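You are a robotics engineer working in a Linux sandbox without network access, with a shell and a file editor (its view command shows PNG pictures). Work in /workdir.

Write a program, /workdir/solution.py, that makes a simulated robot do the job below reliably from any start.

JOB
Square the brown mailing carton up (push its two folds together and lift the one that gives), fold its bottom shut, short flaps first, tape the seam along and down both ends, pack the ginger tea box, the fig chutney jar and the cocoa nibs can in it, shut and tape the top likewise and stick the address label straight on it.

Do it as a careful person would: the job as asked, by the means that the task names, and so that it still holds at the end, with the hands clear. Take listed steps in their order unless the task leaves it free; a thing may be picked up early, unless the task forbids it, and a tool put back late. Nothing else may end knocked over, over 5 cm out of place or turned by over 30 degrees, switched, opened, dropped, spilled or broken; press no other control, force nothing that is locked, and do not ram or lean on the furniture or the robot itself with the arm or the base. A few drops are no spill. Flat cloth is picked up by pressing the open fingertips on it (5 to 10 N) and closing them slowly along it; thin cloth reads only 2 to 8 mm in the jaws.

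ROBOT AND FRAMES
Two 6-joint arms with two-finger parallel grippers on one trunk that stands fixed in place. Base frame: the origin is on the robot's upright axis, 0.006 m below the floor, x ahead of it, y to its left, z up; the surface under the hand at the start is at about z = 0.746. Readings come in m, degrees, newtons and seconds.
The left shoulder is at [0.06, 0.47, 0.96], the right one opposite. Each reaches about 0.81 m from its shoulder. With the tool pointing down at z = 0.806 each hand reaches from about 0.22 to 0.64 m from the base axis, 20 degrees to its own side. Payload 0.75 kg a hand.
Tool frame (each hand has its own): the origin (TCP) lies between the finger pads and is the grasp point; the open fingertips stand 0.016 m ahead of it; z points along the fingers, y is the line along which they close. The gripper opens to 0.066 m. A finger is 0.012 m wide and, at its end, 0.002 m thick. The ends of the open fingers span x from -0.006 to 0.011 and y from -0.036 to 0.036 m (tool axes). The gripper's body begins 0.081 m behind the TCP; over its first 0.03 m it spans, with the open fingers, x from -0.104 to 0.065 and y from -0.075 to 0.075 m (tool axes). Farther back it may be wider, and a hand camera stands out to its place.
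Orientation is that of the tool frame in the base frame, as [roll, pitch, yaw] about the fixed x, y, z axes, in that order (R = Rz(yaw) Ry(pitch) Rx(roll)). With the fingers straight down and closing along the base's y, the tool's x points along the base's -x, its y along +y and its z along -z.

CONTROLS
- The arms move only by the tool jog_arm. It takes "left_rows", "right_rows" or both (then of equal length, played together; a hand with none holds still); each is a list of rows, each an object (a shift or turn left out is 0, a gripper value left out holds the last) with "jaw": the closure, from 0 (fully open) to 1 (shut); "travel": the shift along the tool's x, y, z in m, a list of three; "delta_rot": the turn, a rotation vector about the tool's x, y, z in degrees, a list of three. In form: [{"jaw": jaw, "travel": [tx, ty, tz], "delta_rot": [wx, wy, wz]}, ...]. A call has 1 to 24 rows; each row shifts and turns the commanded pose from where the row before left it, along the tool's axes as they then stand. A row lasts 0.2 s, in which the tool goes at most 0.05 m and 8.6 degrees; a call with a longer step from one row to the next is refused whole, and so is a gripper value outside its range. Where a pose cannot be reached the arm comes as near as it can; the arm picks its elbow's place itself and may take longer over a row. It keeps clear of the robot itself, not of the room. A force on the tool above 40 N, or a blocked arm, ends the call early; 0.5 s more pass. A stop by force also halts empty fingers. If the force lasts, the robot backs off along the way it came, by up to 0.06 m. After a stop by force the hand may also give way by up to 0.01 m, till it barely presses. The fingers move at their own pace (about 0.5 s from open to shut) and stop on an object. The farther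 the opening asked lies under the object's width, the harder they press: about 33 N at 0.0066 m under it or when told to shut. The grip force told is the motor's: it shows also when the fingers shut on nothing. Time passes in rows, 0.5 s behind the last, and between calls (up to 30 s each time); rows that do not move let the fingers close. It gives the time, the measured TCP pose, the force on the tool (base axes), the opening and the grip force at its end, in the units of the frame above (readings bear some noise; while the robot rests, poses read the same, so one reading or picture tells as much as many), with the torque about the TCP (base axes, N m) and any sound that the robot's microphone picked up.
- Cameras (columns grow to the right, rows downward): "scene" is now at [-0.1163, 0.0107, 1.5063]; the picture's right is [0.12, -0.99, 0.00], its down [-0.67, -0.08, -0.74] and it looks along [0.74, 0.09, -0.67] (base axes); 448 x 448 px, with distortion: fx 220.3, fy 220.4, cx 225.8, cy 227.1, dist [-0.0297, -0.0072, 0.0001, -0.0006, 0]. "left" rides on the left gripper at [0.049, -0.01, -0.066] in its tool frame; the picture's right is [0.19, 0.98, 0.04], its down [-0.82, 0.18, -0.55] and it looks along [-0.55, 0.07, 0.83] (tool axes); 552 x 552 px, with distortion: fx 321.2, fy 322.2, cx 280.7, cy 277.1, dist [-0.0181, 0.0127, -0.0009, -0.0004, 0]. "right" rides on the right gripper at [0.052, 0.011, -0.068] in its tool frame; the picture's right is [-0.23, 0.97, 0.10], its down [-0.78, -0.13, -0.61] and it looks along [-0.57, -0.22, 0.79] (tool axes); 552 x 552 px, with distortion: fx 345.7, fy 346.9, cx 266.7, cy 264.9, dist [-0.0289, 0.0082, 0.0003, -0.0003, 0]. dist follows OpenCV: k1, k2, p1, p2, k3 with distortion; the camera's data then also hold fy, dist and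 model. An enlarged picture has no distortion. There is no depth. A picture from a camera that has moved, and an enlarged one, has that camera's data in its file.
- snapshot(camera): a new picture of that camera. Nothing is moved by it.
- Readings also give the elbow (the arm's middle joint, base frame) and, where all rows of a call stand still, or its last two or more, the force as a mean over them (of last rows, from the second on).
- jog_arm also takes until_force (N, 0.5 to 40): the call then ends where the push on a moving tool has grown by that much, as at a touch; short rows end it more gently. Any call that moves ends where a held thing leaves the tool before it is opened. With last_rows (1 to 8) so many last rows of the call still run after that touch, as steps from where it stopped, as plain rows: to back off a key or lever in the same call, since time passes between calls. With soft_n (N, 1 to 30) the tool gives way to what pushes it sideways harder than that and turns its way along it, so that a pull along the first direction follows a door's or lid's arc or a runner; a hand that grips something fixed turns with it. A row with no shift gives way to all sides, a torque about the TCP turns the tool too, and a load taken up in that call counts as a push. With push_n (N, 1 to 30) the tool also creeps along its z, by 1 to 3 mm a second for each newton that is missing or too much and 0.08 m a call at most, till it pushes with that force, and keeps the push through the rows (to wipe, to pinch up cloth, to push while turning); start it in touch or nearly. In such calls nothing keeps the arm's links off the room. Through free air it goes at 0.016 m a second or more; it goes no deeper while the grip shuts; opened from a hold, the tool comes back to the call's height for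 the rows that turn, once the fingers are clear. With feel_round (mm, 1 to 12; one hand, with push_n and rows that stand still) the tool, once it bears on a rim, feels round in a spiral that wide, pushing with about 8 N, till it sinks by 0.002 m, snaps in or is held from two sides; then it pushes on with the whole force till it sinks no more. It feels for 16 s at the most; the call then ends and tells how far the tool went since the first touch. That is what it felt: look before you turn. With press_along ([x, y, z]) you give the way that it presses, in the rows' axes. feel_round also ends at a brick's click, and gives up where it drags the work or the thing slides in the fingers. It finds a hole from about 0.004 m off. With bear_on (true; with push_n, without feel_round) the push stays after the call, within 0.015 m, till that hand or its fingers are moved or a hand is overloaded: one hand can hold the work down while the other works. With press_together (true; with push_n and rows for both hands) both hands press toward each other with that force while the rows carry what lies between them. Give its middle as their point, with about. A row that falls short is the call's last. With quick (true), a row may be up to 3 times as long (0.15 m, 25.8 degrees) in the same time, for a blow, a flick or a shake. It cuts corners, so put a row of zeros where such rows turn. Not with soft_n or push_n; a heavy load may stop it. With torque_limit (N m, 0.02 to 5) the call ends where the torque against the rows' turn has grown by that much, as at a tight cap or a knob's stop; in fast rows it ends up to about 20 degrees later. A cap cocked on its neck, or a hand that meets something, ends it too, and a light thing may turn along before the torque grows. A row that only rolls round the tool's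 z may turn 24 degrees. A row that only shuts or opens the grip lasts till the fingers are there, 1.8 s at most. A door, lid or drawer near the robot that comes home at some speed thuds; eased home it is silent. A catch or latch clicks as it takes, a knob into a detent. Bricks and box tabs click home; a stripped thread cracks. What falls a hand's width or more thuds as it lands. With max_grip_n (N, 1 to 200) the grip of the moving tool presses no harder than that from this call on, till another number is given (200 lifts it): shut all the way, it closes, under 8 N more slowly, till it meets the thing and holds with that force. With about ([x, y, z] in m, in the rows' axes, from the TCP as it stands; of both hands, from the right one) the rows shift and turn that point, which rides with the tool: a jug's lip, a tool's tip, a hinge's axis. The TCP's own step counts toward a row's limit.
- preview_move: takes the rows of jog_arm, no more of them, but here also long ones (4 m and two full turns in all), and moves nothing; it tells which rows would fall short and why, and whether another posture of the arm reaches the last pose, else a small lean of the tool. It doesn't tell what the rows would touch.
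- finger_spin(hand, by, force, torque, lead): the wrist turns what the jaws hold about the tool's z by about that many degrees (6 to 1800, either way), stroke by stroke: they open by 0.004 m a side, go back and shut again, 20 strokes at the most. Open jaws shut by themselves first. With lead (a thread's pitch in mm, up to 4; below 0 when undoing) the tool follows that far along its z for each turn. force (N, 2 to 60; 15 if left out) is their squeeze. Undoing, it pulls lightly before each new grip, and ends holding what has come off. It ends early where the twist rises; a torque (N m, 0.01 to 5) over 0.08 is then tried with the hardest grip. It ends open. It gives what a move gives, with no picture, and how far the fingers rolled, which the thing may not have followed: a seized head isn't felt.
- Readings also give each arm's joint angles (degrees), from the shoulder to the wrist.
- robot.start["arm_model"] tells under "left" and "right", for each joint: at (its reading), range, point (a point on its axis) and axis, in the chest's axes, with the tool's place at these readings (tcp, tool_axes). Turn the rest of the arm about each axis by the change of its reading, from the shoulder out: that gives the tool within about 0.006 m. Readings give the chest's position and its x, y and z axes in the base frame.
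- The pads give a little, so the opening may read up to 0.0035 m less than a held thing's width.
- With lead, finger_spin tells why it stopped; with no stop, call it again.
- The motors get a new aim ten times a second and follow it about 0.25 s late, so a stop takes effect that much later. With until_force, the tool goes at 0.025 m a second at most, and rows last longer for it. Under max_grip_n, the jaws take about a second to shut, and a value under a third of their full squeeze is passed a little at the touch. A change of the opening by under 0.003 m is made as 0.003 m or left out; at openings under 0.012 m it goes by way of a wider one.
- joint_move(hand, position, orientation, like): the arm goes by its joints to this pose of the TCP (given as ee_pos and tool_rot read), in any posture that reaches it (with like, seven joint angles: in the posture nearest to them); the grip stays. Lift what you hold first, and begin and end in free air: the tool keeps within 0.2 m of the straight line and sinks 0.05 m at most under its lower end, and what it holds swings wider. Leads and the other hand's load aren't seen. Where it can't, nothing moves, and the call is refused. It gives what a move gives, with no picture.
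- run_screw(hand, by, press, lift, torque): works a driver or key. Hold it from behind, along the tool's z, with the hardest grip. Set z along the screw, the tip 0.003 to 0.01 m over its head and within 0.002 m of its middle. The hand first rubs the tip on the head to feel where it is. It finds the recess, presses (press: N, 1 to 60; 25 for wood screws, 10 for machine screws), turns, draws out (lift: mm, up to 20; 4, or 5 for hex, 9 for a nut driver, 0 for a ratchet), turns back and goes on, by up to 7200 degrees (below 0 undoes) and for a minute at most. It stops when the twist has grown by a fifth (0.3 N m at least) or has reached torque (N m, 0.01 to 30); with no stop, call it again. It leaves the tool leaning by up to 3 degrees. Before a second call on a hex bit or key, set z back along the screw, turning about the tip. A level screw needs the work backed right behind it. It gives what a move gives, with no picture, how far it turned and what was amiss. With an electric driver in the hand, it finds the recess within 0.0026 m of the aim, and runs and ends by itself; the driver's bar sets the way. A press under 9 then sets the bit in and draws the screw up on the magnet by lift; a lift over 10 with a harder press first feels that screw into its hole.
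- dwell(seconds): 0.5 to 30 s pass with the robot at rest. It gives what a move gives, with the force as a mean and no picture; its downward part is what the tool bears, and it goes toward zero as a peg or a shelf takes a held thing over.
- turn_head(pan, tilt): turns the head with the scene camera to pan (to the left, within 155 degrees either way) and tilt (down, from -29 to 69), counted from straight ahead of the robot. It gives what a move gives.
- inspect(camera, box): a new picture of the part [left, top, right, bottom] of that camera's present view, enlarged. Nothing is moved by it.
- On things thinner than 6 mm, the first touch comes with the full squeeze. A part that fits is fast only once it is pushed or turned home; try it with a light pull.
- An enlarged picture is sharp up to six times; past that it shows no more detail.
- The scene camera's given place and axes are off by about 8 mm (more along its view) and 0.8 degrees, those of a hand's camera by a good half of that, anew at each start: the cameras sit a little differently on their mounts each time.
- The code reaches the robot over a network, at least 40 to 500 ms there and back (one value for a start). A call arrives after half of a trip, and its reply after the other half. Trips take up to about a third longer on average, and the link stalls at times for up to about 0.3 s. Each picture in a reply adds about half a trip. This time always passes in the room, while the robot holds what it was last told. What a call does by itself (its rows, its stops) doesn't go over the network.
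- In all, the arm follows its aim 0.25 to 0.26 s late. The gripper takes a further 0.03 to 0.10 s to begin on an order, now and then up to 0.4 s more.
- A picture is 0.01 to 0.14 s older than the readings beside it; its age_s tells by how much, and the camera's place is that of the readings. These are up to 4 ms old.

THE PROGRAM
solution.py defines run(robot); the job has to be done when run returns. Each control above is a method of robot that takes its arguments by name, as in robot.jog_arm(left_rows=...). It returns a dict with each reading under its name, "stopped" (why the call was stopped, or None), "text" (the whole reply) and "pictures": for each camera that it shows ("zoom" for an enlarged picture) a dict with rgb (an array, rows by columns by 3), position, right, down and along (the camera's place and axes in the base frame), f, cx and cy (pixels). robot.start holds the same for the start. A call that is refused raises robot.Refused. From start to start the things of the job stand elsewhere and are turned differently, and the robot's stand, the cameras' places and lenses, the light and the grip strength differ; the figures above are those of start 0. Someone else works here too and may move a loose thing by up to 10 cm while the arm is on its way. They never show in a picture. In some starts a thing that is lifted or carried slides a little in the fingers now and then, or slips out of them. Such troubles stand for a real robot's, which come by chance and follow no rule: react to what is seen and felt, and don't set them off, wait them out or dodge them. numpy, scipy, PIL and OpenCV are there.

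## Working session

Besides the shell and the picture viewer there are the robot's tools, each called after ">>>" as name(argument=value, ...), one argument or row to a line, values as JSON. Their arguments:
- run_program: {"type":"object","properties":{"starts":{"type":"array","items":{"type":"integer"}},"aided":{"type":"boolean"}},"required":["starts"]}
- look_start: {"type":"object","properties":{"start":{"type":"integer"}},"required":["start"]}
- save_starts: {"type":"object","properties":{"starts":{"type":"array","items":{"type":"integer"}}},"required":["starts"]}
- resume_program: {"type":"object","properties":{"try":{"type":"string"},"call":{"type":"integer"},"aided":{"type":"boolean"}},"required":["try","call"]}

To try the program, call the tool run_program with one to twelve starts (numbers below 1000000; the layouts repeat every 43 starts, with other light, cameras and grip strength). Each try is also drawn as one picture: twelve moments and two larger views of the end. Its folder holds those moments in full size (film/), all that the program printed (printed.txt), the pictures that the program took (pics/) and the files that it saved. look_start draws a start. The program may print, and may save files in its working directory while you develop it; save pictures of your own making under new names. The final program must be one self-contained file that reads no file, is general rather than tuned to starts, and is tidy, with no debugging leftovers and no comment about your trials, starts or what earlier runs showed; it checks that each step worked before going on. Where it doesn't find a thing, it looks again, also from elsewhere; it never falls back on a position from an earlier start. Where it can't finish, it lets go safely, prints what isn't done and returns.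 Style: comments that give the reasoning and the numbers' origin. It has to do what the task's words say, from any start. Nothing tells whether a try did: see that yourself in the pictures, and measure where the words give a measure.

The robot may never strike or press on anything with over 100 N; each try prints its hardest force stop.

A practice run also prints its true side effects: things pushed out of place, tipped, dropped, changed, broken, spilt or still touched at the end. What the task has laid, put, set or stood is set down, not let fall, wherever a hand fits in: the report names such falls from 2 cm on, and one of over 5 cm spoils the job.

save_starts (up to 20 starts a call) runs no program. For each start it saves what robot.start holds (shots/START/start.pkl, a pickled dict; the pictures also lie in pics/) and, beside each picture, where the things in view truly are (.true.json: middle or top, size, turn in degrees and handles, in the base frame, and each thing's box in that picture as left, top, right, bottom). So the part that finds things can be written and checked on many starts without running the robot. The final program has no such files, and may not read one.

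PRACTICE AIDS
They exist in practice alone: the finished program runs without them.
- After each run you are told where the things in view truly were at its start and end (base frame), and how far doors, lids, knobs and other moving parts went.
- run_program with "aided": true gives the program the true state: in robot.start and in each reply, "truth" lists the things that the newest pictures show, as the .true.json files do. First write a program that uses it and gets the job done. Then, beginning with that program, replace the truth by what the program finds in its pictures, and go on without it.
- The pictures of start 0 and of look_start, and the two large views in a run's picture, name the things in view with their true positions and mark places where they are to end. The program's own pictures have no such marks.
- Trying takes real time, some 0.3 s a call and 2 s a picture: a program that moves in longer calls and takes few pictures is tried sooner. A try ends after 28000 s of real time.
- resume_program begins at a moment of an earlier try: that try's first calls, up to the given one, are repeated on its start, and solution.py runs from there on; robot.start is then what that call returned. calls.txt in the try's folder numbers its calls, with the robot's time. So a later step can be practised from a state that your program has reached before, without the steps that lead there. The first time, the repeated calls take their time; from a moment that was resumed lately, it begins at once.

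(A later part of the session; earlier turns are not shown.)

```bash
cd /workdir && cat src/9_job.py
```

```text
# ----------------------------------------------------------------------------------- the job

class Job:
    """The steps. Each checks what it has done, and can be begun again after a Trouble."""

    def __init__(self, robot):
        self.rig = Rig(robot)
        self.scene = Scene(self.rig)
        self.left, self.right = self.rig.arms
        self.work = None        # the spot where the carton is to stand
        self.attempt = 0        # at the present step
        self.gun_home = None    # where the tape gun belongs
        self.feeder_home = None
        self.grasp = SAGGED     # the hand's pose in the gun's frame
        self.notches = 0        # by how many the gun presses harder than planned
        self.sealed = None      # the rim whose seam has been taped last
        self.pinch = None       # how the hand holds the label
        self.way_back = None    # down to where the thing in the hand came from

    def stages(self):
        return [('calibrate the arms', self.scene.take_bearings), ('find the things', self.scene.survey),
                ('square the carton up', self.square_up), ('stand it up', self.stand_up),
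                ('fold the bottom shut', self.fold), ('tape the bottom', self.tape),
                ('lay the carton down', self.lay_down), ('set it upright', self.set_upright),
                *[(f'pack the {name}', self.pack) for name in PACKING],
                ('fold the top shut', self.fold), ('tape the top', self.tape), ('stick the label on', self.label)]

    def persist(self, step, tries=5):
        outer = self.attempt
        for attempt in range(tries):
            try:
                self.attempt = attempt
                for good in self.scene.goods:
                    if good.upright:
                        self.stand_again(good)
                return step()
            except Trouble as trouble:
                if attempt == tries - 1:
                    raise
                print(f'Trying again, as {trouble}.')
                self.let_go()
            finally:
                self.attempt = outer

    def let_go(self):
        """Backs the hands off, puts what they hold back where it came from (except the label), and parks them."""
        for arm in self.rig.arms[::-1]:
            with contextlib.suppress(Trouble):
                self.rig.go(arm, arm.pose, above(arm.pose @ Pose(-.02 * Z), .04), step=.01)
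                arm.anchored = False
                for _ in range(5):
                    if arm.clearance(arm.q, self.scene.blocks())[0] < .01:
                        self.rig.go(arm, above(arm.aim @ Pose(-.008 * Z), .02), step=.01)
        for arm in self.rig.arms:
            for _ in range(3):
                with contextlib.suppress(Trouble):
                    if arm.weight and arm.width > .003:
                        self.put_down(arm, *self.way_back)
                    elif arm.weight:
                        arm.hold()
                    self.scene.park(arm)
                    break

    def enter(self, arm, ways, width=None, touched=(), enough=AMPLE):
        """Chooses one of the ways, which may touch the things `touched`, and goes to its start."""
        choice = arm.choose(ways, BODY + self.scene.blocks(*touched), enough=enough, width=width)
        if choice.margin < -.004 - .002 * self.attempt:     # the balls round the arm are generous
            raise Trouble(f'the {arm.side} hand has no room or no reach for its way')
        self.scene.travel(arm, choice.path[0], width)
        return choice.way

    def enter_carton(self, arm, ways, width=None, enough=AMPLE):
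        return self.enter(arm, self.scene.carton.pose @ ways, width, [self.scene.carton], enough)

    def hover(self, arm, thing, ways):
        """Goes to the start of one of the ways (in a thing's frame) and has another look, as someone
        may have moved the thing meanwhile. Gives the way that it has chosen."""
        for slack in (.015, .02, .03, .03):     # the cameras may also just differ
            planned = thing.pose
            way = self.enter(arm, planned @ ways, WIDE, [thing], .01)
            self.scene.find(thing, arm)
            if apart(planned, thing.pose) < slack:
                if norm(arm.aim.p - way[0].p) > .001:       # it has made way for the scene camera
                    self.enter(arm, [way], WIDE, [thing])
                return planned.inverse() @ way
        raise Trouble(f'the {thing.name} does not stay in one place')

    def pick(self, arm, good, grasps):
        for _ in range(2):      # it may still be moved while the hand comes down
            way = self.hover(arm, good, descents(grasps))
            self.rig.go(arm, good.pose @ way[1], step=.012)
            seen = self.scene.look(good, good.pose, arm=arm)
            if seen.quality > FAINT and apart(seen.pose, good.pose) < .015:
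                break
        grasp, way, half = as_held(good, way[-1]), good.pose @ way, good.blocks()[0][1]
        self.rig.go(arm, way[-1], step=.012)
        self.grip(arm, good, good.seen.width, 12)
        balls = np.array([(x, 0, z, half[1]) for x in (half[1] - half[0], half[0] - half[1]) for z in (.02, .04)])
        arm.hold(carried(balls, grasp), 1)
        self.way_back = good, [way]
        self.rig.go(arm, *way[1::-1], step=.015)
        return grasp

    def grip(self, arm, thing, width, force):
        if arm.pose.p[2] > arm.aim.p[2] + .012:
            raise Trouble(f'a finger has come down on top of the {thing.name}')
        self.rig.jaws(arm, 0, force)
        if not .7 * width < arm.width < 1.2 * width:
            self.rig.jaws(arm, WIDE)
            raise Trouble(f'the jaws did not close on the {thing.name}')

    def put_down(self, arm, thing, ways, gap=.03, into=None):
        """Sets what the hand holds down along one of the ways, with a light push so that it does
        not fall, opens by `gap` and comes back. Gives the hand's pose down there."""
        way = self.enter(arm, ways, touched=[thing, into], enough=.008)
        if into:
            self.make_sure()
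        self.rig.go(arm, *way[1:-1], way[-1].shifted(ZERO, -Z * (1 + arm.weight)), step=.009)
        if arm.width < .01:
            raise Trouble(f'the {thing.name} has slipped out of the hand')
        self.rig.jaws(arm, arm.width + gap)
        arm.hold()
        self.rig.go(arm, above(way[-1], .02), *[pose for pose in way[::-1] if pose.p[2] > way[-1].p[2] + .05], step=.015)
        return way[-1]

    def feel_down(self, arm):
        """Lowers the hand in small steps till it follows no more: a picture tells a height only to 0.01 m."""
        for _ in range(14):
            height = arm.height
            self.rig.go(arm, above(arm.aim, -.0025))
            if arm.height > height - .001:
                break
        return arm.aim

    def draw_out(self, box):
        """Where the robot's plate leaves no room for a finger beside the box, slides it out with the
        fingertips on its top. It goes mostly lengthwise, as it would tip across its width."""
        def room(move):
            return distance_to(blocks, points_in(box.blocks(box.pose.shifted(move)))).min()

        for force in range(1, 7):
            if distance_to(BASE, box.pose @ lattice((0,), (-.068, .068), (.07,))).min() > 0:
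                return
            blocks, inward = BODY + self.scene.blocks(box), -np.sign(box.pose.R[0, 1])
            ways = descents([touching((0, .008 * inward, box.seen.height + .012), tool(yaw, tilt))
                             for tilt in (0, 10, -10) for yaw in (90, -90)])
            arm = max(self.rig.arms, key=lambda arm: arm.choose(box.pose @ ways, blocks, width=WIDE).margin)
            self.scene.park(self.rig.other(arm))
            way, before = self.hover(arm, box, ways), box.pose
            move = max(lattice((-.065, .065), (-.035, 0, .035), (0,)) @ before.R.T, key=room)
            self.rig.go(arm, *before @ way[1:], step=.01)
            hand = self.feel_down(arm)
            self.rig.go(arm, hand.shifted(ZERO, -force * Z), hand.shifted(move, 2 * unit(move) - force * Z),
                        hand.shifted(move), *[pose.shifted(move) for pose in before @ way[1::-1]], step=.008)
            box.seen.pose = before.shifted(move)
            self.scene.find(box, arm)
        raise Trouble(f'the {box.name} does not come away from the robot')

    def carrier(self, good, places, kinds=None):
        """The hand, and which of the `kinds` of grasps, that can best take an article to one of the
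        places, the earlier in the list the better."""
        def ways(grasp):
            return descents([place @ grasp for place in places])

        blocks, plans = BODY + self.scene.blocks(good), [SimpleNamespace(margin=-1)]
        for arm, grasps in itertools.product(self.rig.arms, kinds or [goods_grasps(good, tilt) for tilt in (0, 18, 32)]):
            pick = arm.choose(good.pose @ descents(grasps), blocks, width=WIDE, enough=.01)
            if pick.margin > -.003 * self.attempt and places:
                options = ways(as_held(good, good.pose.inverse() @ pick.way[-1]))
                put = arm.choose(options, blocks, enough=.008, width=WIDE)
                plans.append(SimpleNamespace(margin=min(pick.margin, put.margin, .008) - 1e-5 * options.index(put.way),
                                             arm=arm, grasps=grasps, ways=ways))
        return max(plans, key=lambda plan: plan.margin)

    def carry(self, good, plan):
        if plan.margin < -.015:
            raise Trouble(f'no hand can move the {good.name}')
        scene = self.scene
        scene.park(self.rig.other(plan.arm))
        grasp = self.pick(plan.arm, good, plan.grasps)
        place = self.put_down(plan.arm, good, plan.ways(grasp)) @ grasp.inverse()
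        if place.R[2, 2] < .5:      # it has been stood up
            scene.replace(good, good.upright)
            good, place = good.upright, Pose((*place.p[:2], scene.table))
        good.seen.pose = place
        scene.find(good, plan.arm)

    def stand_again(self, good):
        """Takes a toppled jar or can leaning one way, and stands it up by leaning the other way.
        If it lies the wrong way round for that, it is first laid crosswise between the arms."""
        def uprighting():
            return self.carrier(good, [place @ Pose(Z * good.seen.height / 2, turn('y', 90)) for place in places],
                                [toppled_grasps(good, tilt, [0]) for tilt in (-40, -33, 45)])

        places = places_for(self.scene, good, NOTHING, self.work.pose)
        if uprighting().margin < 0:
            self.carry(good, self.carrier(good, [standing(place.p, yaw) for place in midway(places) for yaw in (90, -90)],
                                          [toppled_grasps(good, tilt) for tilt in (0, 20, -20)]))
        self.carry(good, uprighting())

    def bring(self, good, keep_clear=NOTHING, waiting=()):
        """Takes an article to a free place outside the balls `keep_clear`. If it is hemmed in, it has to wait
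        till its nearest neighbour is gone; if neither hand reaches both places, it is set down between them."""
        def distance(other):
            return 1 if other in (good, *waiting) else norm(other.pose.p - good.pose.p)

        if good.turned:
            self.draw_out(good)
        places = places_for(self.scene, good, keep_clear, self.work.pose)
        plan, neighbour = self.carrier(good, places), min(self.scene.goods, key=distance)
        if plan.margin < .002 and distance(neighbour) < .12:
            self.bring(neighbour, np.vstack([keep_clear, (*good.pose.p, .09)]), (good, *waiting))
            return self.bring(good, keep_clear, waiting)
        if plan.margin < -.002:
            self.carry(good, self.carrier(good, midway(places_for(self.scene, good, NOTHING, self.work.pose))))
            plan = self.carrier(good, places)
        self.carry(good, plan)

    def clear(self, balls):
        """Moves the loose things that are among the balls."""
        scene = self.scene
        if in_way(scene.gun, balls):
            place = place_for_gun(scene, balls)
            self.take_gun()
            self.lay_gun(place)
        for good in sorted(scene.goods, key=lambda good: -good.pose.p[1]):
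            if in_way(good, balls):
                self.bring(good, balls)

    def drag(self, goal, force):
        """Slides the flat carton, with a hand near each fold. If the left one does not reach it
        yet, the right one brings the left fold nearer, by 0.08 m at a time, as it cannot steer alone."""
        scene, here, end = self.scene, self.scene.carton.pose, goal
        ways = {self.left: dragging([.03 - END], [0], ((0, 20), (20, 35), (20, 48), (10, 58))),
                self.right: dragging((.17, .12), (0, .04, .1))}
        ways = {arm: [way + here.inverse() @ goal @ way for way in options] for arm, options in ways.items()}
        if self.left.choose(here @ ways[self.left], BODY + scene.blocks(scene.carton), width=0).margin < 0:
            ways = {self.right: dragging((.05 - END, 0, SIDE), [0])}
            move = goal @ (-END * X) - here @ (-END * X)
            end = here.shifted(unit(move) * min(.08, norm(move)))
            scene.park(self.left)
        hands = {arm: here.inverse() @ self.enter_carton(arm, options, 0, .008)[1] for arm, options in ways.items()}
        if self.unmoved():
            self.rig.trace({arm: [here @ above(pose, .015), here @ pose] for arm, pose in hands.items()}, .012)
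            pull = 3 * unit(end.p - here.p) - force * Z
            self.rig.trace({arm: [(spot @ pose).shifted(ZERO, pull) for spot in sliding(here, end)]
                            + [end @ pose, end @ above(pose, .09)] for arm, pose in hands.items()}, .012)
            scene.carton.seen.pose = end
        if self.left not in hands:
            scene.park(self.right)
        scene.find(scene.carton)

    def shove_feeder(self, goal):
        """It is so heavy that the robot's force limit may end a push early."""
        scene, feeder = self.scene, self.scene.feeder
        for _ in range(4):
            scene.find(feeder)
            distance = (feeder.pose.inverse() @ goal.p)[0]
            if abs(distance) < .02:
                return
            arm = self.left if distance > 0 else self.right
            choice = arm.choose(feeder.pose @ shoving(distance), BODY + scene.blocks(feeder, *scene.goods), width=WIDE)
            path = [(*pose.p, .08) for pose in feeder.pose.toward(goal, (.5, 1))]
            self.clear(np.vstack([swept_by(arm, choice.path, WIDE), path, self.work.balls]))
            scene.park(self.rig.other(arm))
            self.rig.go(arm, *self.enter(arm, [choice.way], WIDE, [feeder])[1:], step=.004)
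            scene.park(arm)
            feeder.seen.pose @= Pose(X * distance)
        raise Trouble('the label feeder does not slide')

    def unmoved(self, slack=.012):
        """Another look at the carton when the hands have come: someone may have moved it meanwhile."""
< truncated lines 273-341 >
...45 degrees, so it is bent past square by as much.
        rig.go(self.right, *[frame @ hands(angle, SQUEEZE)[1] for angle in np.linspace(105, 134, 12)])
        rig.call('dwell', seconds=4)
        back = [frame @ hands(angle)[1].shifted(X * WIDTH * (cos(125) - cos(134))) for angle in range(125, 80, -5)]
        rig.go(self.right, *back, back[-1].shifted(frame.R @ (.05, 0, .06)))
        self.expect(self.lying(frame @ Pose(X * .015), -TUBE))

    def roll(self, roll, result):
        """Takes the carton between the hands, rolls it over and sets it down as the Thing `result`."""
        rig, scene = self.rig, self.scene
        before, after, angle = roll
        seen = scene.carton.seen
        lean = X * cos(seen.skew) * (before.p[2] if scene.carton.model is lying_carton else before.p[1])
        ways = rolling(seen.pose @ before.shifted(lean), result.pose @ after, angle)
        pairs = [*zip(*[self.enter(*choice, [scene.carton]) for choice in zip(rig.arms, ways, (WIDE, 0))])]
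        self.make_sure()
        rig.both(pairs[1:2])
        rig.both(pairs[2:3], step=.005)
        rig.both(pairs[3:-3], step=.015)
        rig.both(pairs[-3:-1], step=.007)
        rig.both(pairs[-1:])
        self.expect(result)

    def stand_up(self):
        self.roll(STAND_UP, self.standing(self.work.pose, BOTTOM_UP))

    def lay_down(self):
        self.roll(LAY_DOWN, self.lying(self.work.pose @ ON_ITS_SIDE, -WALL / 2))

    def set_upright(self):
        self.roll(SET_UPRIGHT, self.standing(self.work.pose, UPRIGHT))

    def settle(self, slack):
        """Slides the standing carton back to its spot if it has strayed, which also squares it."""
        seen = self.scene.carton.seen
        if apart(seen.pose, self.work.pose) > slack or abs(seen.skew - 90) > 6:
            result, axis = copy.deepcopy(self.scene.carton), Pose(Z * (seen.rim - .028))
            result.seen.pose = self.work.pose
            self.roll((axis, axis, 0), result)

    def see_flaps(self):
        scene = self.scene
        scene.carton = self.standing(scene.carton.pose, scene.carton.seen.rim, near=(-15, 90), far=(-15, 90))
        scene.find(scene.carton)
        return scene.carton.seen

    def fold_three(self, frame, rim):
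        """Both short flaps at once, so that their pushes cancel. The right hand then wedges them
        down while the left one folds the near flap, which locks them."""
        rig, left, right = self.rig, self.left, self.right
        folder, _ = (frame.R.T @ self.enter_carton(arm, ways, WIDE, .01)[0].R for arm, ways in zip(rig.arms, folding(rim)))
        self.make_sure()
        rig.both(zip(*frame @ [sweeping(short_flap, rim, -1, folder), sweeping(short_flap, rim, 1, WEDGE)]))
        rig.go(right, *frame @ [wedging(rim, -.001, (-2, 0, -1.5)), wedging(rim, .016, -2.5 * Z)], step=.004)
        off = short_flap(rim, -1, folder, 60, .02)
        rig.go(left, *frame @ [short_flap(rim, -1, folder, 80), off], step=.01)
        rig.go(left, *frame @ [off.shifted((-.04, 0, .06)), *sweeping(long_flap, rim, -1, folder)], width=0)
        rig.jaws(right, .04)
        rig.go(right, *frame @ [wedging(rim, -.095), wedging(rim, -.11).shifted(.06 * X)])
        rig.go(left, *frame @ closing(long_flap, rim, -1, folder)[::-1])

    def fold_far_flap(self, frame, rim):
        """It takes some 5 N, more than friction holds the carton with, so the right hand backs it."""
        rig, left, right = self.rig, self.left, self.right
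        far, near = (self.enter_carton(*choice, .01) for choice in zip(rig.arms, folding(rim)[2:], (0, WIDE)))
        flap = long_flap, rim, 1, frame.R.T @ far[0].R
        rig.go(right, *near[1:])
        rig.jaws(right, BACKING_JAWS, 12)
        rig.go(left, *frame @ (sweeping(*flap) + closing(*flap)[::-1]))
        rig.go(left, left.aim.shifted(frame.R @ (-.08, 0, .02)))
        rig.jaws(right, WIDE)
        rig.go(right, *near[::-1], near[0].shifted(frame.R @ (.13, .04, .06)))

    def fold(self):
        self.see_flaps()
        self.settle(.015)
        before = self.scene.carton.seen
        if before.near < 30:
            self.fold_three(before.pose, before.rim)
        self.fold_far_flap(before.pose, before.rim)
        # Once folded, the far flap is seen edge on and may be missed; it has given way if the carton has not.
        after = self.see_flaps()
        if after.near < 30 or after.far < 30 and apart(before.pose, after.pose) > .025:
            raise Trouble('the carton has slid away from under the fingers')

    def take_gun(self):
        gun, right = self.scene.gun, self.right
        way = self.hover(right, gun, gun_ways())
        way, self.gun_home = gun.pose @ way, self.gun_home or gun.pose
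        self.rig.go(right, above(way[-1], .04), way[-1], step=.012)
        # Under the full grip it would stop somewhere short of sagging all the way.
        self.grip(right, gun, .022, 16)
        self.hold_gun(SAGGED)
        self.rig.go(right, *way[-2::-1], step=.012)
        self.rig.jaws(right, 0)

    def lay_gun(self, place):
        self.gauge_gun()
        self.put_down(self.right, self.scene.gun, laying(place, self.grasp), WIDE)
        self.scene.gun.seen.pose = place
        self.scene.find(self.scene.gun, self.right)

    def return_gun(self, place):
        gun = self.scene.gun
        if not len(self.right.load):
            self.scene.find(gun)
            if apart(gun.pose, place) < .035:
                return
            self.take_gun()
        self.lay_gun(place)
        if apart(gun.pose, place) > .035:
            raise Trouble('the tape gun is not back in its place')

    def hold_gun(self, grasp):
        self.grasp, self.way_back = grasp, (self.scene.gun, laying(self.scene.gun.pose, grasp))
        self.right.hold(carried(GUN_BALLS, grasp), 3.4, grasp.inverse() @ ROLL, grasp.inverse() @ ROLLER, .23)

    def gauge_gun(self):
        """Measures how the gun sits in the jaws, holding it so that the camera looks across them."""
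        scene, right = self.scene, self.right
        self.enter(right, [[standing((x, y, scene.table + z), yaw) @ Pose(R=turn('y', slope) @ turn('x', 90)) @ self.grasp]
                           for slope, yaw, z, y, x in lattice((112, 100), (-70, -85), (.3, .42), (-.5, -.42), (.4, .45))],
                   touched=[scene.gun])
        outline = Outline(held_gun, right.pose @ self.grasp.inverse() @ IN_JAWS, x=.03, y=.035, yaw=20, flex=6)
        seen = outline.fit([scene.zoom(outline.extent)])
        if seen.quality > .45:      # the hand hides much of it
            self.hold_gun(IN_JAWS @ seen.pose.inverse() @ right.pose)

    def roll_tape(self, run, sound='rip', anew=False):
        """Takes the gun through a run, and tells whether the tape was heard. It sticks only where the
        roller bears on it, with a rip every 20 mm or so. Failing that, presses a notch harder
        from here on: at the run's end, which lays the slack tape too, or all `anew`."""
        def harder(pose):
            more = self.notches * unit(pose.push)
            return pose.shifted(.0012 * more, pose.push + .4 * more)

        for self.notches in range(self.notches, self.notches + 5):
            since = len(self.rig.sounds)
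            self.rig.go(self.right, *map(harder, run), step=.005)
            if any(word in self.rig.sounds[since:] for word in (sound, 'snap')):
                return True
            run = run if anew else run[-1:]
        return False

    def lay_strip(self):
        """Tells whether the strip was heard to run in one piece up the right wall and along the seam."""
        rig, scene, left, right = self.rig, self.scene, self.left, self.right
        frame, rim = scene.carton.pose, scene.carton.seen.rim
        way = self.enter_carton(left, straddling(rim), WIDE)
        self.make_sure()
        rig.go(left, *way[1:], step=.008)
        # The tape takes only near the seam, and the gun may twist off it to either side.
        seam = frame @ Pose(Y * (0, .007, -.007)[self.attempt % 3])
        options = [taping(seam, rim, self.grasp, slope) for slope in (34, 36, 38, 40)]
        ways = [*map(joined, options)]
        runs = options[ways.index(self.enter(right, ways, touched=[scene.carton, scene.gun], enough=-.003))]
        rig.go(right, runs['near'][1], step=.012)
        self.notches = 0
        begun = self.roll_tape(runs['right end'], anew=True) and self.roll_tape(runs['right edge'])
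        rig.sounds = ''
        if not (begun and self.roll_tape(runs['right seam'])):
            raise Trouble('the tape does not stick')
        # The tape holds the flaps by now, so the left hand can get out of its path.
        rig.go(left, above(left.aim, .04).shifted(frame.R @ (-.04, 0, 0)))
        rig.go(left, *self.enter_carton(left, cornering(rim), 0, .006)[1:], step=.008)
        rig.ease(left)
        checks, heights = zip(*[(self.roll_tape([pose]), right.height) for pose in runs['left seam']])
        # The roller drops by 15 mm or more as it leaves the top.
        for pose in runs['left edge']:
            if right.height > heights[-2] - .009:
                rig.go(right, pose, step=.005)
        whole = all(checks) and 'snap' not in rig.sounds
        # This way round the gun has up to 10 degrees of play in the jaws. The hand takes that up
        # by turning, till the roller is felt to bear; less will do where the tape is heard.
        play = 0
        for pose, firm in zip(runs['left end'], (2.4, 3.6, 3.6)):
            rig.sounds = ''
            for play in np.arange(play, 12, 1.5):
                rig.go(right, Pose(pose.p, pose.R @ turn('z', -play), pose.push), step=.005)
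                if right.felt(frame.R @ X) > (1.2 if rig.sounds else firm):
                    break
        if not rig.sounds.endswith('snap'):
            self.roll_tape(runs['cut'], 'snap')
        rig.go(right, *runs['away'], step=.012)
        rig.go(left, above(left.aim, .05))
        return whole

    def tape(self):
        def reach(frame):
            return self.right.choose([joined(taping(frame, rim, self.grasp))], BODY).margin

        scene, rim = self.scene, self.see_flaps().rim
        if self.attempt in (1, 2) and reach(self.work.pose) < -.004:     # the gun sat farther out in the jaws than planned
            self.work.pose @= Pose(X * .008)
        self.settle(.025 if reach(scene.carton.pose) > 0 else .005)
        self.take_gun()
        self.gauge_gun()
        if self.grasp.p[2] > SAGGED.p[2] + .012:
            raise Trouble('the gun has slid out to the fingertips')
        if self.lay_strip():
            self.sealed = rim
        scene.carton = Thing('carton', taped_carton, taped_room, scene.carton.pose, 20, rim=(rim, rim), skew=(82, 98))
        self.persist(functools.partial(self.return_gun, scene.gun.pose if scene.goods else self.gun_home))
        scene.park(self.left)
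        scene.find(scene.carton)
        # A further strip adds to the ones before; it is not worth it for the last few millimetres.
        if self.sealed != rim or scene.taped_down() < .046 - .004 * self.attempt:
            raise Trouble('the tape does not run along the seam and down both ends')

    def pack(self):
        scene, right = self.scene, self.right
        good = scene.goods[0]
        self.settle(.035)
        if good.turned:
            self.draw_out(good)
        grasps = packing_grasps(good)
        if right.choose(good.pose @ descents(grasps), BODY + scene.blocks(good), width=WIDE).margin < .002:
            self.bring(good)
        scene.park(self.left)
        grasp = self.pick(right, good, grasps)
        self.put_down(right, good, [scene.carton.pose @ packing(good.name, grasp)], .008, scene.carton)
        scene.goods.remove(good)
        scene.find(scene.carton)

    def take_label(self):
        rig, scene, left = self.rig, self.scene, self.left
        carton, feeder = scene.carton, scene.feeder

        def margin(choice):
            spot, pinch = choice
            others = BODY + scene.blocks(carton, feeder)
            # The hand comes down past the carton's left end, and the lightest touch would shift it.
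            take = left.choose(feeder.pose @ peeling(pinch), others + carton.blocks(spot @ Pose(X * -.008)), width=LABEL_JAWS)
            put = left.choose(spot @ [labelling(pinch)], others + feeder.blocks(), width=0)
            return min(.008, take.margin, put.margin) - .003 * (spot is not carton.pose)

        scene.park(left)
        if self.work.feeder is not self.feeder_home:    # back, but a little short, as the carton stands close by
            self.persist(lambda: self.shove_feeder(self.feeder_home @ Pose(X * -.015)))
        scene.find(feeder)
        aside = [carton.pose @ Pose(shift) for shift in lattice((.012, .025), (0, -.02), (0,)) if self.attempt % 2 == 0]
        spot, self.pinch = max(itertools.product([carton.pose, *aside], PINCHES), key=margin)
        if spot in aside:
            self.work.pose = spot
            self.settle(0)
        way = self.enter(left, feeder.pose @ peeling(self.pinch), LABEL_JAWS, [feeder], .004)
        rig.go(left, *way[1:3], step=.006)
        rig.jaws(left, 0)
        rig.go(left, *way[3:], step=.005)
        left.hold(LABEL_BALLS)

    def label(self):
        rig, scene, left, right = self.rig, self.scene, self.left, self.right
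        if not len(left.load):
            self.take_label()
        way, frame = self.enter_carton(left, [labelling(self.pinch)]), scene.carton.pose
        if scene.look(scene.feeder, scene.feeder.pose).quality > SURE:      # its outline includes the label
            left.hold()
            raise Trouble('the label has stayed on the feeder')
        self.enter_carton(right, [[dabbing(.11, .09), dabbing(-.05)]], .045)
        self.make_sure()
        rig.go(left, *way[1:4], step=.004)
        rig.go(right, *frame @ [dabbing(.01, .03), dabbing(.01, .01), dabbing(.01)], step=.008)
        rig.go(left, above(way[3], .005), width=.014)
        left.hold()
        rig.go(left, *way[4:], step=.006)
        # Stroking would take the light carton along, so the label is dabbed down.
        rig.go(right, *frame @ [dabbing(x, height) for x in (.01, .03, .048, -.01, -.03, -.048) for height in (.01, 0, .01)],
               step=.008)
        for arm in (right, left):
            scene.park(arm)
        scene.find(scene.carton)
        place = scene.carton.pose @ LABEL_PLACE
        seen = scene.look(Thing('label', label, None, place, 20), place, .03, 20)
        if seen.quality < SURE or abs(seen.pose.yaw - scene.carton.pose.yaw) > 6:
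            raise Trouble('the label is not to be seen straight on the carton')


def run(robot):
    job = Job(robot)
    stages = job.stages()
    try:
        while stages:
            job.persist(stages[0][1])
            del stages[0]
        print('The carton is packed, taped and labelled.')
    except Trouble as trouble:
        job.let_go()
        print(f'Stopped, as {trouble}. Not done: {", ".join(name for name, _ in stages)}.')
```

```bash
cd /workdir && sed -n 270,345p src/9_job.py; cat tools/dryall.sh tools/x.sh; cat dev/go.py
```

```text
    def unmoved(self, slack=.012):
        """Another look at the carton when the hands have come: someone may have moved it meanwhile."""
        before = self.scene.carton.seen
        if self.scene.spot(self.scene.carton) and apart(before.pose, self.scene.carton.pose) > slack:
            return False
        self.scene.carton.seen = before     # that view was the freer one
        return True

    def make_sure(self):
        """The same for the opened carton; the hands hide more of it, so small differences mean nothing."""
        if not self.unmoved(.03):
            raise Trouble('the carton has been moved')

    def raised(self):
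        return getattr(self.scene.carton.seen, 'skew', FLAT)

    def make_room(self):
        """Clears the way and slides the flat carton till it can be opened. Ends with the hands
        over its folds, and gives their ways."""
        scene = self.scene
        if not self.work:
            self.feeder_home, self.work = scene.feeder.pose, plan_work(scene)
        if self.work.feeder is not self.feeder_home:
            self.persist(lambda: self.shove_feeder(self.work.feeder))
        for count in range(9):
            # Once it is partly raised, sliding would press it flat again.
            spot = opening_spot(scene, .005 + .002 * count + .0005 * (self.raised() - FLAT))
            self.clear(np.vstack([spot.balls, self.work.balls]))
            if spot.pose is not scene.carton.pose:
                self.drag(spot.pose, min(7 + count, 11))
                continue
            ways = [self.enter_carton(arm, [way], WIDE) for arm, way in zip(self.rig.arms, opening())]
            if self.unmoved():
                return ways
        raise Trouble('the carton does not come to where it can be opened')

    def expect(self, state):
        """Checks that the carton has come into a new state. Away from where the hands have left it,
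        other edges may mimic that state, so there the old one has to fit worse."""
        scene = self.scene
        seen = scene.sight(state)
        if seen.quality > SURE and apart(seen.pose, state.pose) < .04:
            scene.carton, state.seen = state, seen
            return
        if state.model is scene.carton.model or scene.sight(scene.carton).quality < max(seen.quality, FAINT):
            scene.carton = state
        scene.find(scene.carton)
        if scene.carton is not state:
            raise Trouble('the carton has stayed as it was')

    def lying(self, pose, near):
        return Thing('carton', lying_carton, lying_room, pose, 20, skew=(70, 105), near=(near, near))

    def standing(self, pose, rim, **folds):
        folds = folds or dict.fromkeys(('left', 'right', 'near', 'far'), (-15, 15))
        return Thing('carton', standing_carton, standing_room, pose, 20, rim=(rim, rim), skew=(72, 102), **folds)

    def square_up(self):
        rig, scene = self.rig, self.scene
        scene.find(scene.carton)
        ways = self.make_room()
        frame, hands = scene.carton.pose, functools.partial(raising, tilt=(33, 25, 40)[self.attempt % 3])
        start = max(FLAT, self.raised() - 1.5)
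        scene.carton.sizes['skew'] = FLAT, 95     # should it slip, it stays partly raised
        rig.both(frame @ [hands(start, gap=.008)], step=.01)
        # The left hand gives way a little, so that its joints' friction helps it to hold.
        touch, frame = frame @ Pose(X * .004), frame @ Pose(X * -.002)
        rig.both([touch @ hands(start, 3), frame @ hands(start, SQUEEZE)], step=.003)
        rig.both(frame @ [hands(angle, SQUEEZE) for angle in (2.3, 3, 4, 5, 6, 8, *np.linspace(10, 102.5, 38)) if angle > start])
        rig.go(self.left, *ways[0][-2:])
        # Card springs back by some 45 degrees, so it is bent past square by as much.
        rig.go(self.right, *[frame @ hands(angle, SQUEEZE)[1] for angle in np.linspace(105, 134, 12)])
        rig.call('dwell', seconds=4)
        back = [frame @ hands(angle)[1].shifted(X * WIDTH * (cos(125) - cos(134))) for angle in range(125, 80, -5)]
        rig.go(self.right, *back, back[-1].shifted(frame.R @ (.05, 0, .06)))
#!/bin/bash
cd /workdir; tools/mk.sh dev/go.py; export OMP_NUM_THREADS=1; rm -f /tmp/dry/*/log.txt; echo ${@:-16 2 43 44 89 90 91 92 93 51 9 96 97 55} | tr ' ' '\n' | xargs -P2 -I{} sh -c 'tools/dry.py {} > /tmp/dry_{}.txt 2>&1; cat /tmp/dry_{}.txt' | grep -v "^The end\|^Stopped" | cut -c1-200
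#!/bin/bash
# x.sh checkpoint [LAST] < extra code: dev build with extra code, and a dry run
cd /workdir; (cat dev/go.py; echo "LAST = ${2:-99}"; cat) > /tmp/x.py; tools/mk.sh /tmp/x.py $1; OMP_NUM_THREADS=1 tools/dry.py 16 | tail -${3:-3}

FITS = []; OUT = []; _print = print; _run = run
def print(*a, **k):
    f = io.StringIO(); _print(*a, **k, file=f); open('log.txt', 'a').write(f.getvalue())
    if VERBOSE or str(a[0]).startswith(('Try', 'Stop', 'The', 'Trace', 'TROUBLE')): _print(*a, **k)
def fp(p): return '(%.3f %.3f %.0f)' % (*p.p[:2], p.yaw)
def carton_truth(robot):
    T = robot.T; c = T['carton']; o = 'true tilt %s yaw %s ' % (c['tilt'], c['yaw'])
    if 'back wall' in T: o += 'mid %s ' % np.round((vec(*c['centre']) + T['back wall']['centre']) / 2, 3)
    return o + ' '.join('%s=%.0f' % (''.join(w[0] for w in k.split()), t['now']) for k, t in sorted(T.items()) if 'now' in t and t['n'] >= robot.n - 1)
def instrument(robot):
    look, fit, enter = Scene.look, Outline.fit, Job.enter
    def f(s, views):
        r = fit(s, views)
        if s.half[0] < .2 and not _G.get('DRY'):
            for i, v in enumerate(views):
                cv2.imwrite('fit%03d_%s.jpg' % (robot.n, s.model.__name__), drawn(s, v)[..., ::-1]); v.__dict__.pop('edges', 0); v.__dict__.pop('tints', 0)
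            if r.quality < .76: FITS.append((robot.n, s.model, s.frame, {k: (m - h, m + h) for k, m, h in zip(s.names, s.middle, s.half)}, views, dict(robot.T)))
        return r
    def l(s, thing, frame, *a, **k):
        r = look(s, thing, frame, *a, **k)
        o = '  %d look %s%s q%.2f %s moved %s %s' % (robot.n, thing.model.__name__, '(hand)' * bool(k.get('arm')), r.quality, fp(r.pose), mm(r.pose.p - frame.p)[:2], ' '.join('%s=%.3g' % (n, getattr(r, n)) for n in thing.sizes if np.ptp(thing.sizes[n])))
        try:
            if thing.name == 'carton': o += '\n        ' + carton_truth(robot)
            elif thing.name == 'label': t = robot.T['address label']; o += ' true %s %s %s' % (t['centre'], t['yaw'], t['foot_top_z'])
            else: p, y, z = truth_of(robot.T, thing.name); o += ' err %s %.0f %s' % (mm(r.pose.p - p)[:2], wrapped(r.pose.yaw - y, 180) * bool(thing.turned), z or '')
        except KeyError: pass
        print(o); return r
    def e(s, arm, ways, width=None, touched=(), enough=AMPLE):
        c = arm.choose(ways, BODY + s.scene.blocks(*touched), enough=enough, width=width)
        if c.margin < .012 or VERBOSE: print('  %d enter %s %.3f #%d %s %s' % (robot.n, arm.side, c.margin, ways.index(c.way), np.round(c.path[0]), [f.name for f in traceback.extract_stack()][-3:-1]))
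        return enter(s, arm, ways, width, touched, enough)
    Scene.look, Outline.fit, Job.enter = l, f, e
    gauge, roll_tape, spot = Job.gauge_gun, Job.roll_tape, best_spot
    def g(s):
        gauge(s); d = SAGGED @ s.grasp.inverse(); print('  %d gauge: roller moved %s lean %.0f | grip %s true %s' % (robot.n, mm(d @ ROLLER - ROLLER), atan2(s.grasp.R[0, 2], -s.grasp.R[2, 2]), robot.last.get('right_finger_force'), gun_truth(s)))
    def rt(s, run, *a, **k):
        try: d = None; r = roll_tape(s, run, *a, **k); d = s.notches if r else None; return r
        finally:
            o = ''
            s.scene.zoom(s.right.pose.p + .17 * lattice(*[(-1, 1)] * 3) - .1 * Z); o = gun_truth(s)
            print('  %d rolled %s harder %s' % (robot.n, mm(s.scene.carton.pose.inverse() @ (s.right.pose @ s.right.point)), d), o, 'w%.1f' % (1000 * s.right.width))
    def b(scene, *a):
        t = time.process_time(); r = spot(scene, *a); print('  spot %s %.3f %s %.0fs' % (fp(r.pose), r.margin, [g.name[:3] for g in scene.goods + [scene.gun] if in_way(g, r.balls)], time.process_time() - t)); return r
    Job.gauge_gun, Job.roll_tape, _G['best_spot'] = g, rt, b
    grip, felt = Job.grip, Arm.felt
    def fe(s, d):
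        r = 9 if _G.get('DRY') else felt(s, d); j = _G['JOB']; j.scene.zoom(s.pose.p + .17 * lattice(*[(-1, 1)] * 3) - .1 * Z)
        print('      at', gun_truth(j)); print('  %d felt %.1f' % (robot.n, r)); return r
    Arm.felt = fe
    def gr(s, arm, thing, *a):
        print('  %d grip %s off %s' % (robot.n, arm.side, mm(arm.pose.p - arm.aim.p)), end=' ')
        try: grip(s, arm, thing, *a)
        finally: print('width %.1f' % (1000 * arm.width))
    Job.grip = gr
    down = Scene.taped_down
    def td(s): r = down(s); print('  %d taped down %.3f' % (robot.n, r)); return 1 if _G.get('DRY') else r
    Scene.taped_down = td
    if _G.get('DRY'): dry_patch(robot)
def dry_patch(robot):
    Scene.sight = lambda s, thing, arm=None: SimpleNamespace(**{**vars(thing.seen), 'quality': 1})
    Outline.fit = lambda s, v: SimpleNamespace(pose=s.frame, quality=float(s.frame.p[1] < -.08), **{k: v for k, v in s.values(0 * s.half).items() if k not in ('x', 'y', 'yaw')})
    Job.grip = lambda s, arm, thing, w, f: s.rig.jaws(arm, w, f)
    strip = Job.lay_strip; Job.lay_strip = lambda s: strip(s) or True
    see, count = Job.see_flaps, itertools.count()
    def sf(s): r = see(s); r.near = r.far = 50 * bool(next(count) % 3); return r
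    Job.see_flaps = sf
    jaws = Rig.jaws; Rig.jaws = lambda s, arm, w, *a: jaws(s, arm, max(w, arm.width) if len(arm.load) else w, *a); _G['TRIES'] = 1
def run(robot):
    global traceback; import traceback, zlib
    robot = Spy(robot); first = 0
    if 'STATE' in _G: job, robot.n, robot.T, first = loads(zlib.decompress(base64.b64decode(STATE)), robot)
    else: job = Job(robot)
    if _G.get('DRY'):
        if not first:
            job.scene = loads(open('/tmp/scene%s.pkl' % robot._r.st, 'rb').read(), robot); job.rig = job.scene.rig; job.left, job.right = job.rig.arms; first = 1; job.scene.widen_table()
        for a in job.rig.arms: robot._r.q[a.side] = a.motors; robot._r.cmd[a.side] = a.as_told(a.motors); robot._r.w[a.side] = a.width
    instrument(robot); _G['JOB'] = job
    if 'before' in _G: before(job, robot)
    def traced(step):
        try: step()
        except Trouble as e: print('TROUBLE n=%d %s: %s' % (robot.n, ' '.join(f.name for f in traceback.extract_tb(e.__traceback__)[1:] if len(f.name) > 2), e)); raise
    k = name = None
    try:
        for k, (name, step) in list(enumerate(job.stages(), -1))[first + bool(first):LAST + 2]:
            print('== %d %s n=%d t=%.0f' % (k, name, robot.n, robot.t)); job.persist(lambda: traced(step), TRIES)
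            open('ck%02d_%d.pkl' % (k + 1, robot.n), 'wb').write(dumps((job, robot.n, robot.T, k + 1)))
        if 'extra' in _G: extra(job, robot)
        print('The end')
    except Trouble as e: print('Stopped in', k, name)
    except Exception: print(traceback.format_exc())
    open('fits.pkl', 'wb').write(dumps(FITS)); pickle.dump(LOG, open('log.pkl', 'wb'))
LAST = 99; TRIES = 5; VERBOSE = 'STATE' in _G
```

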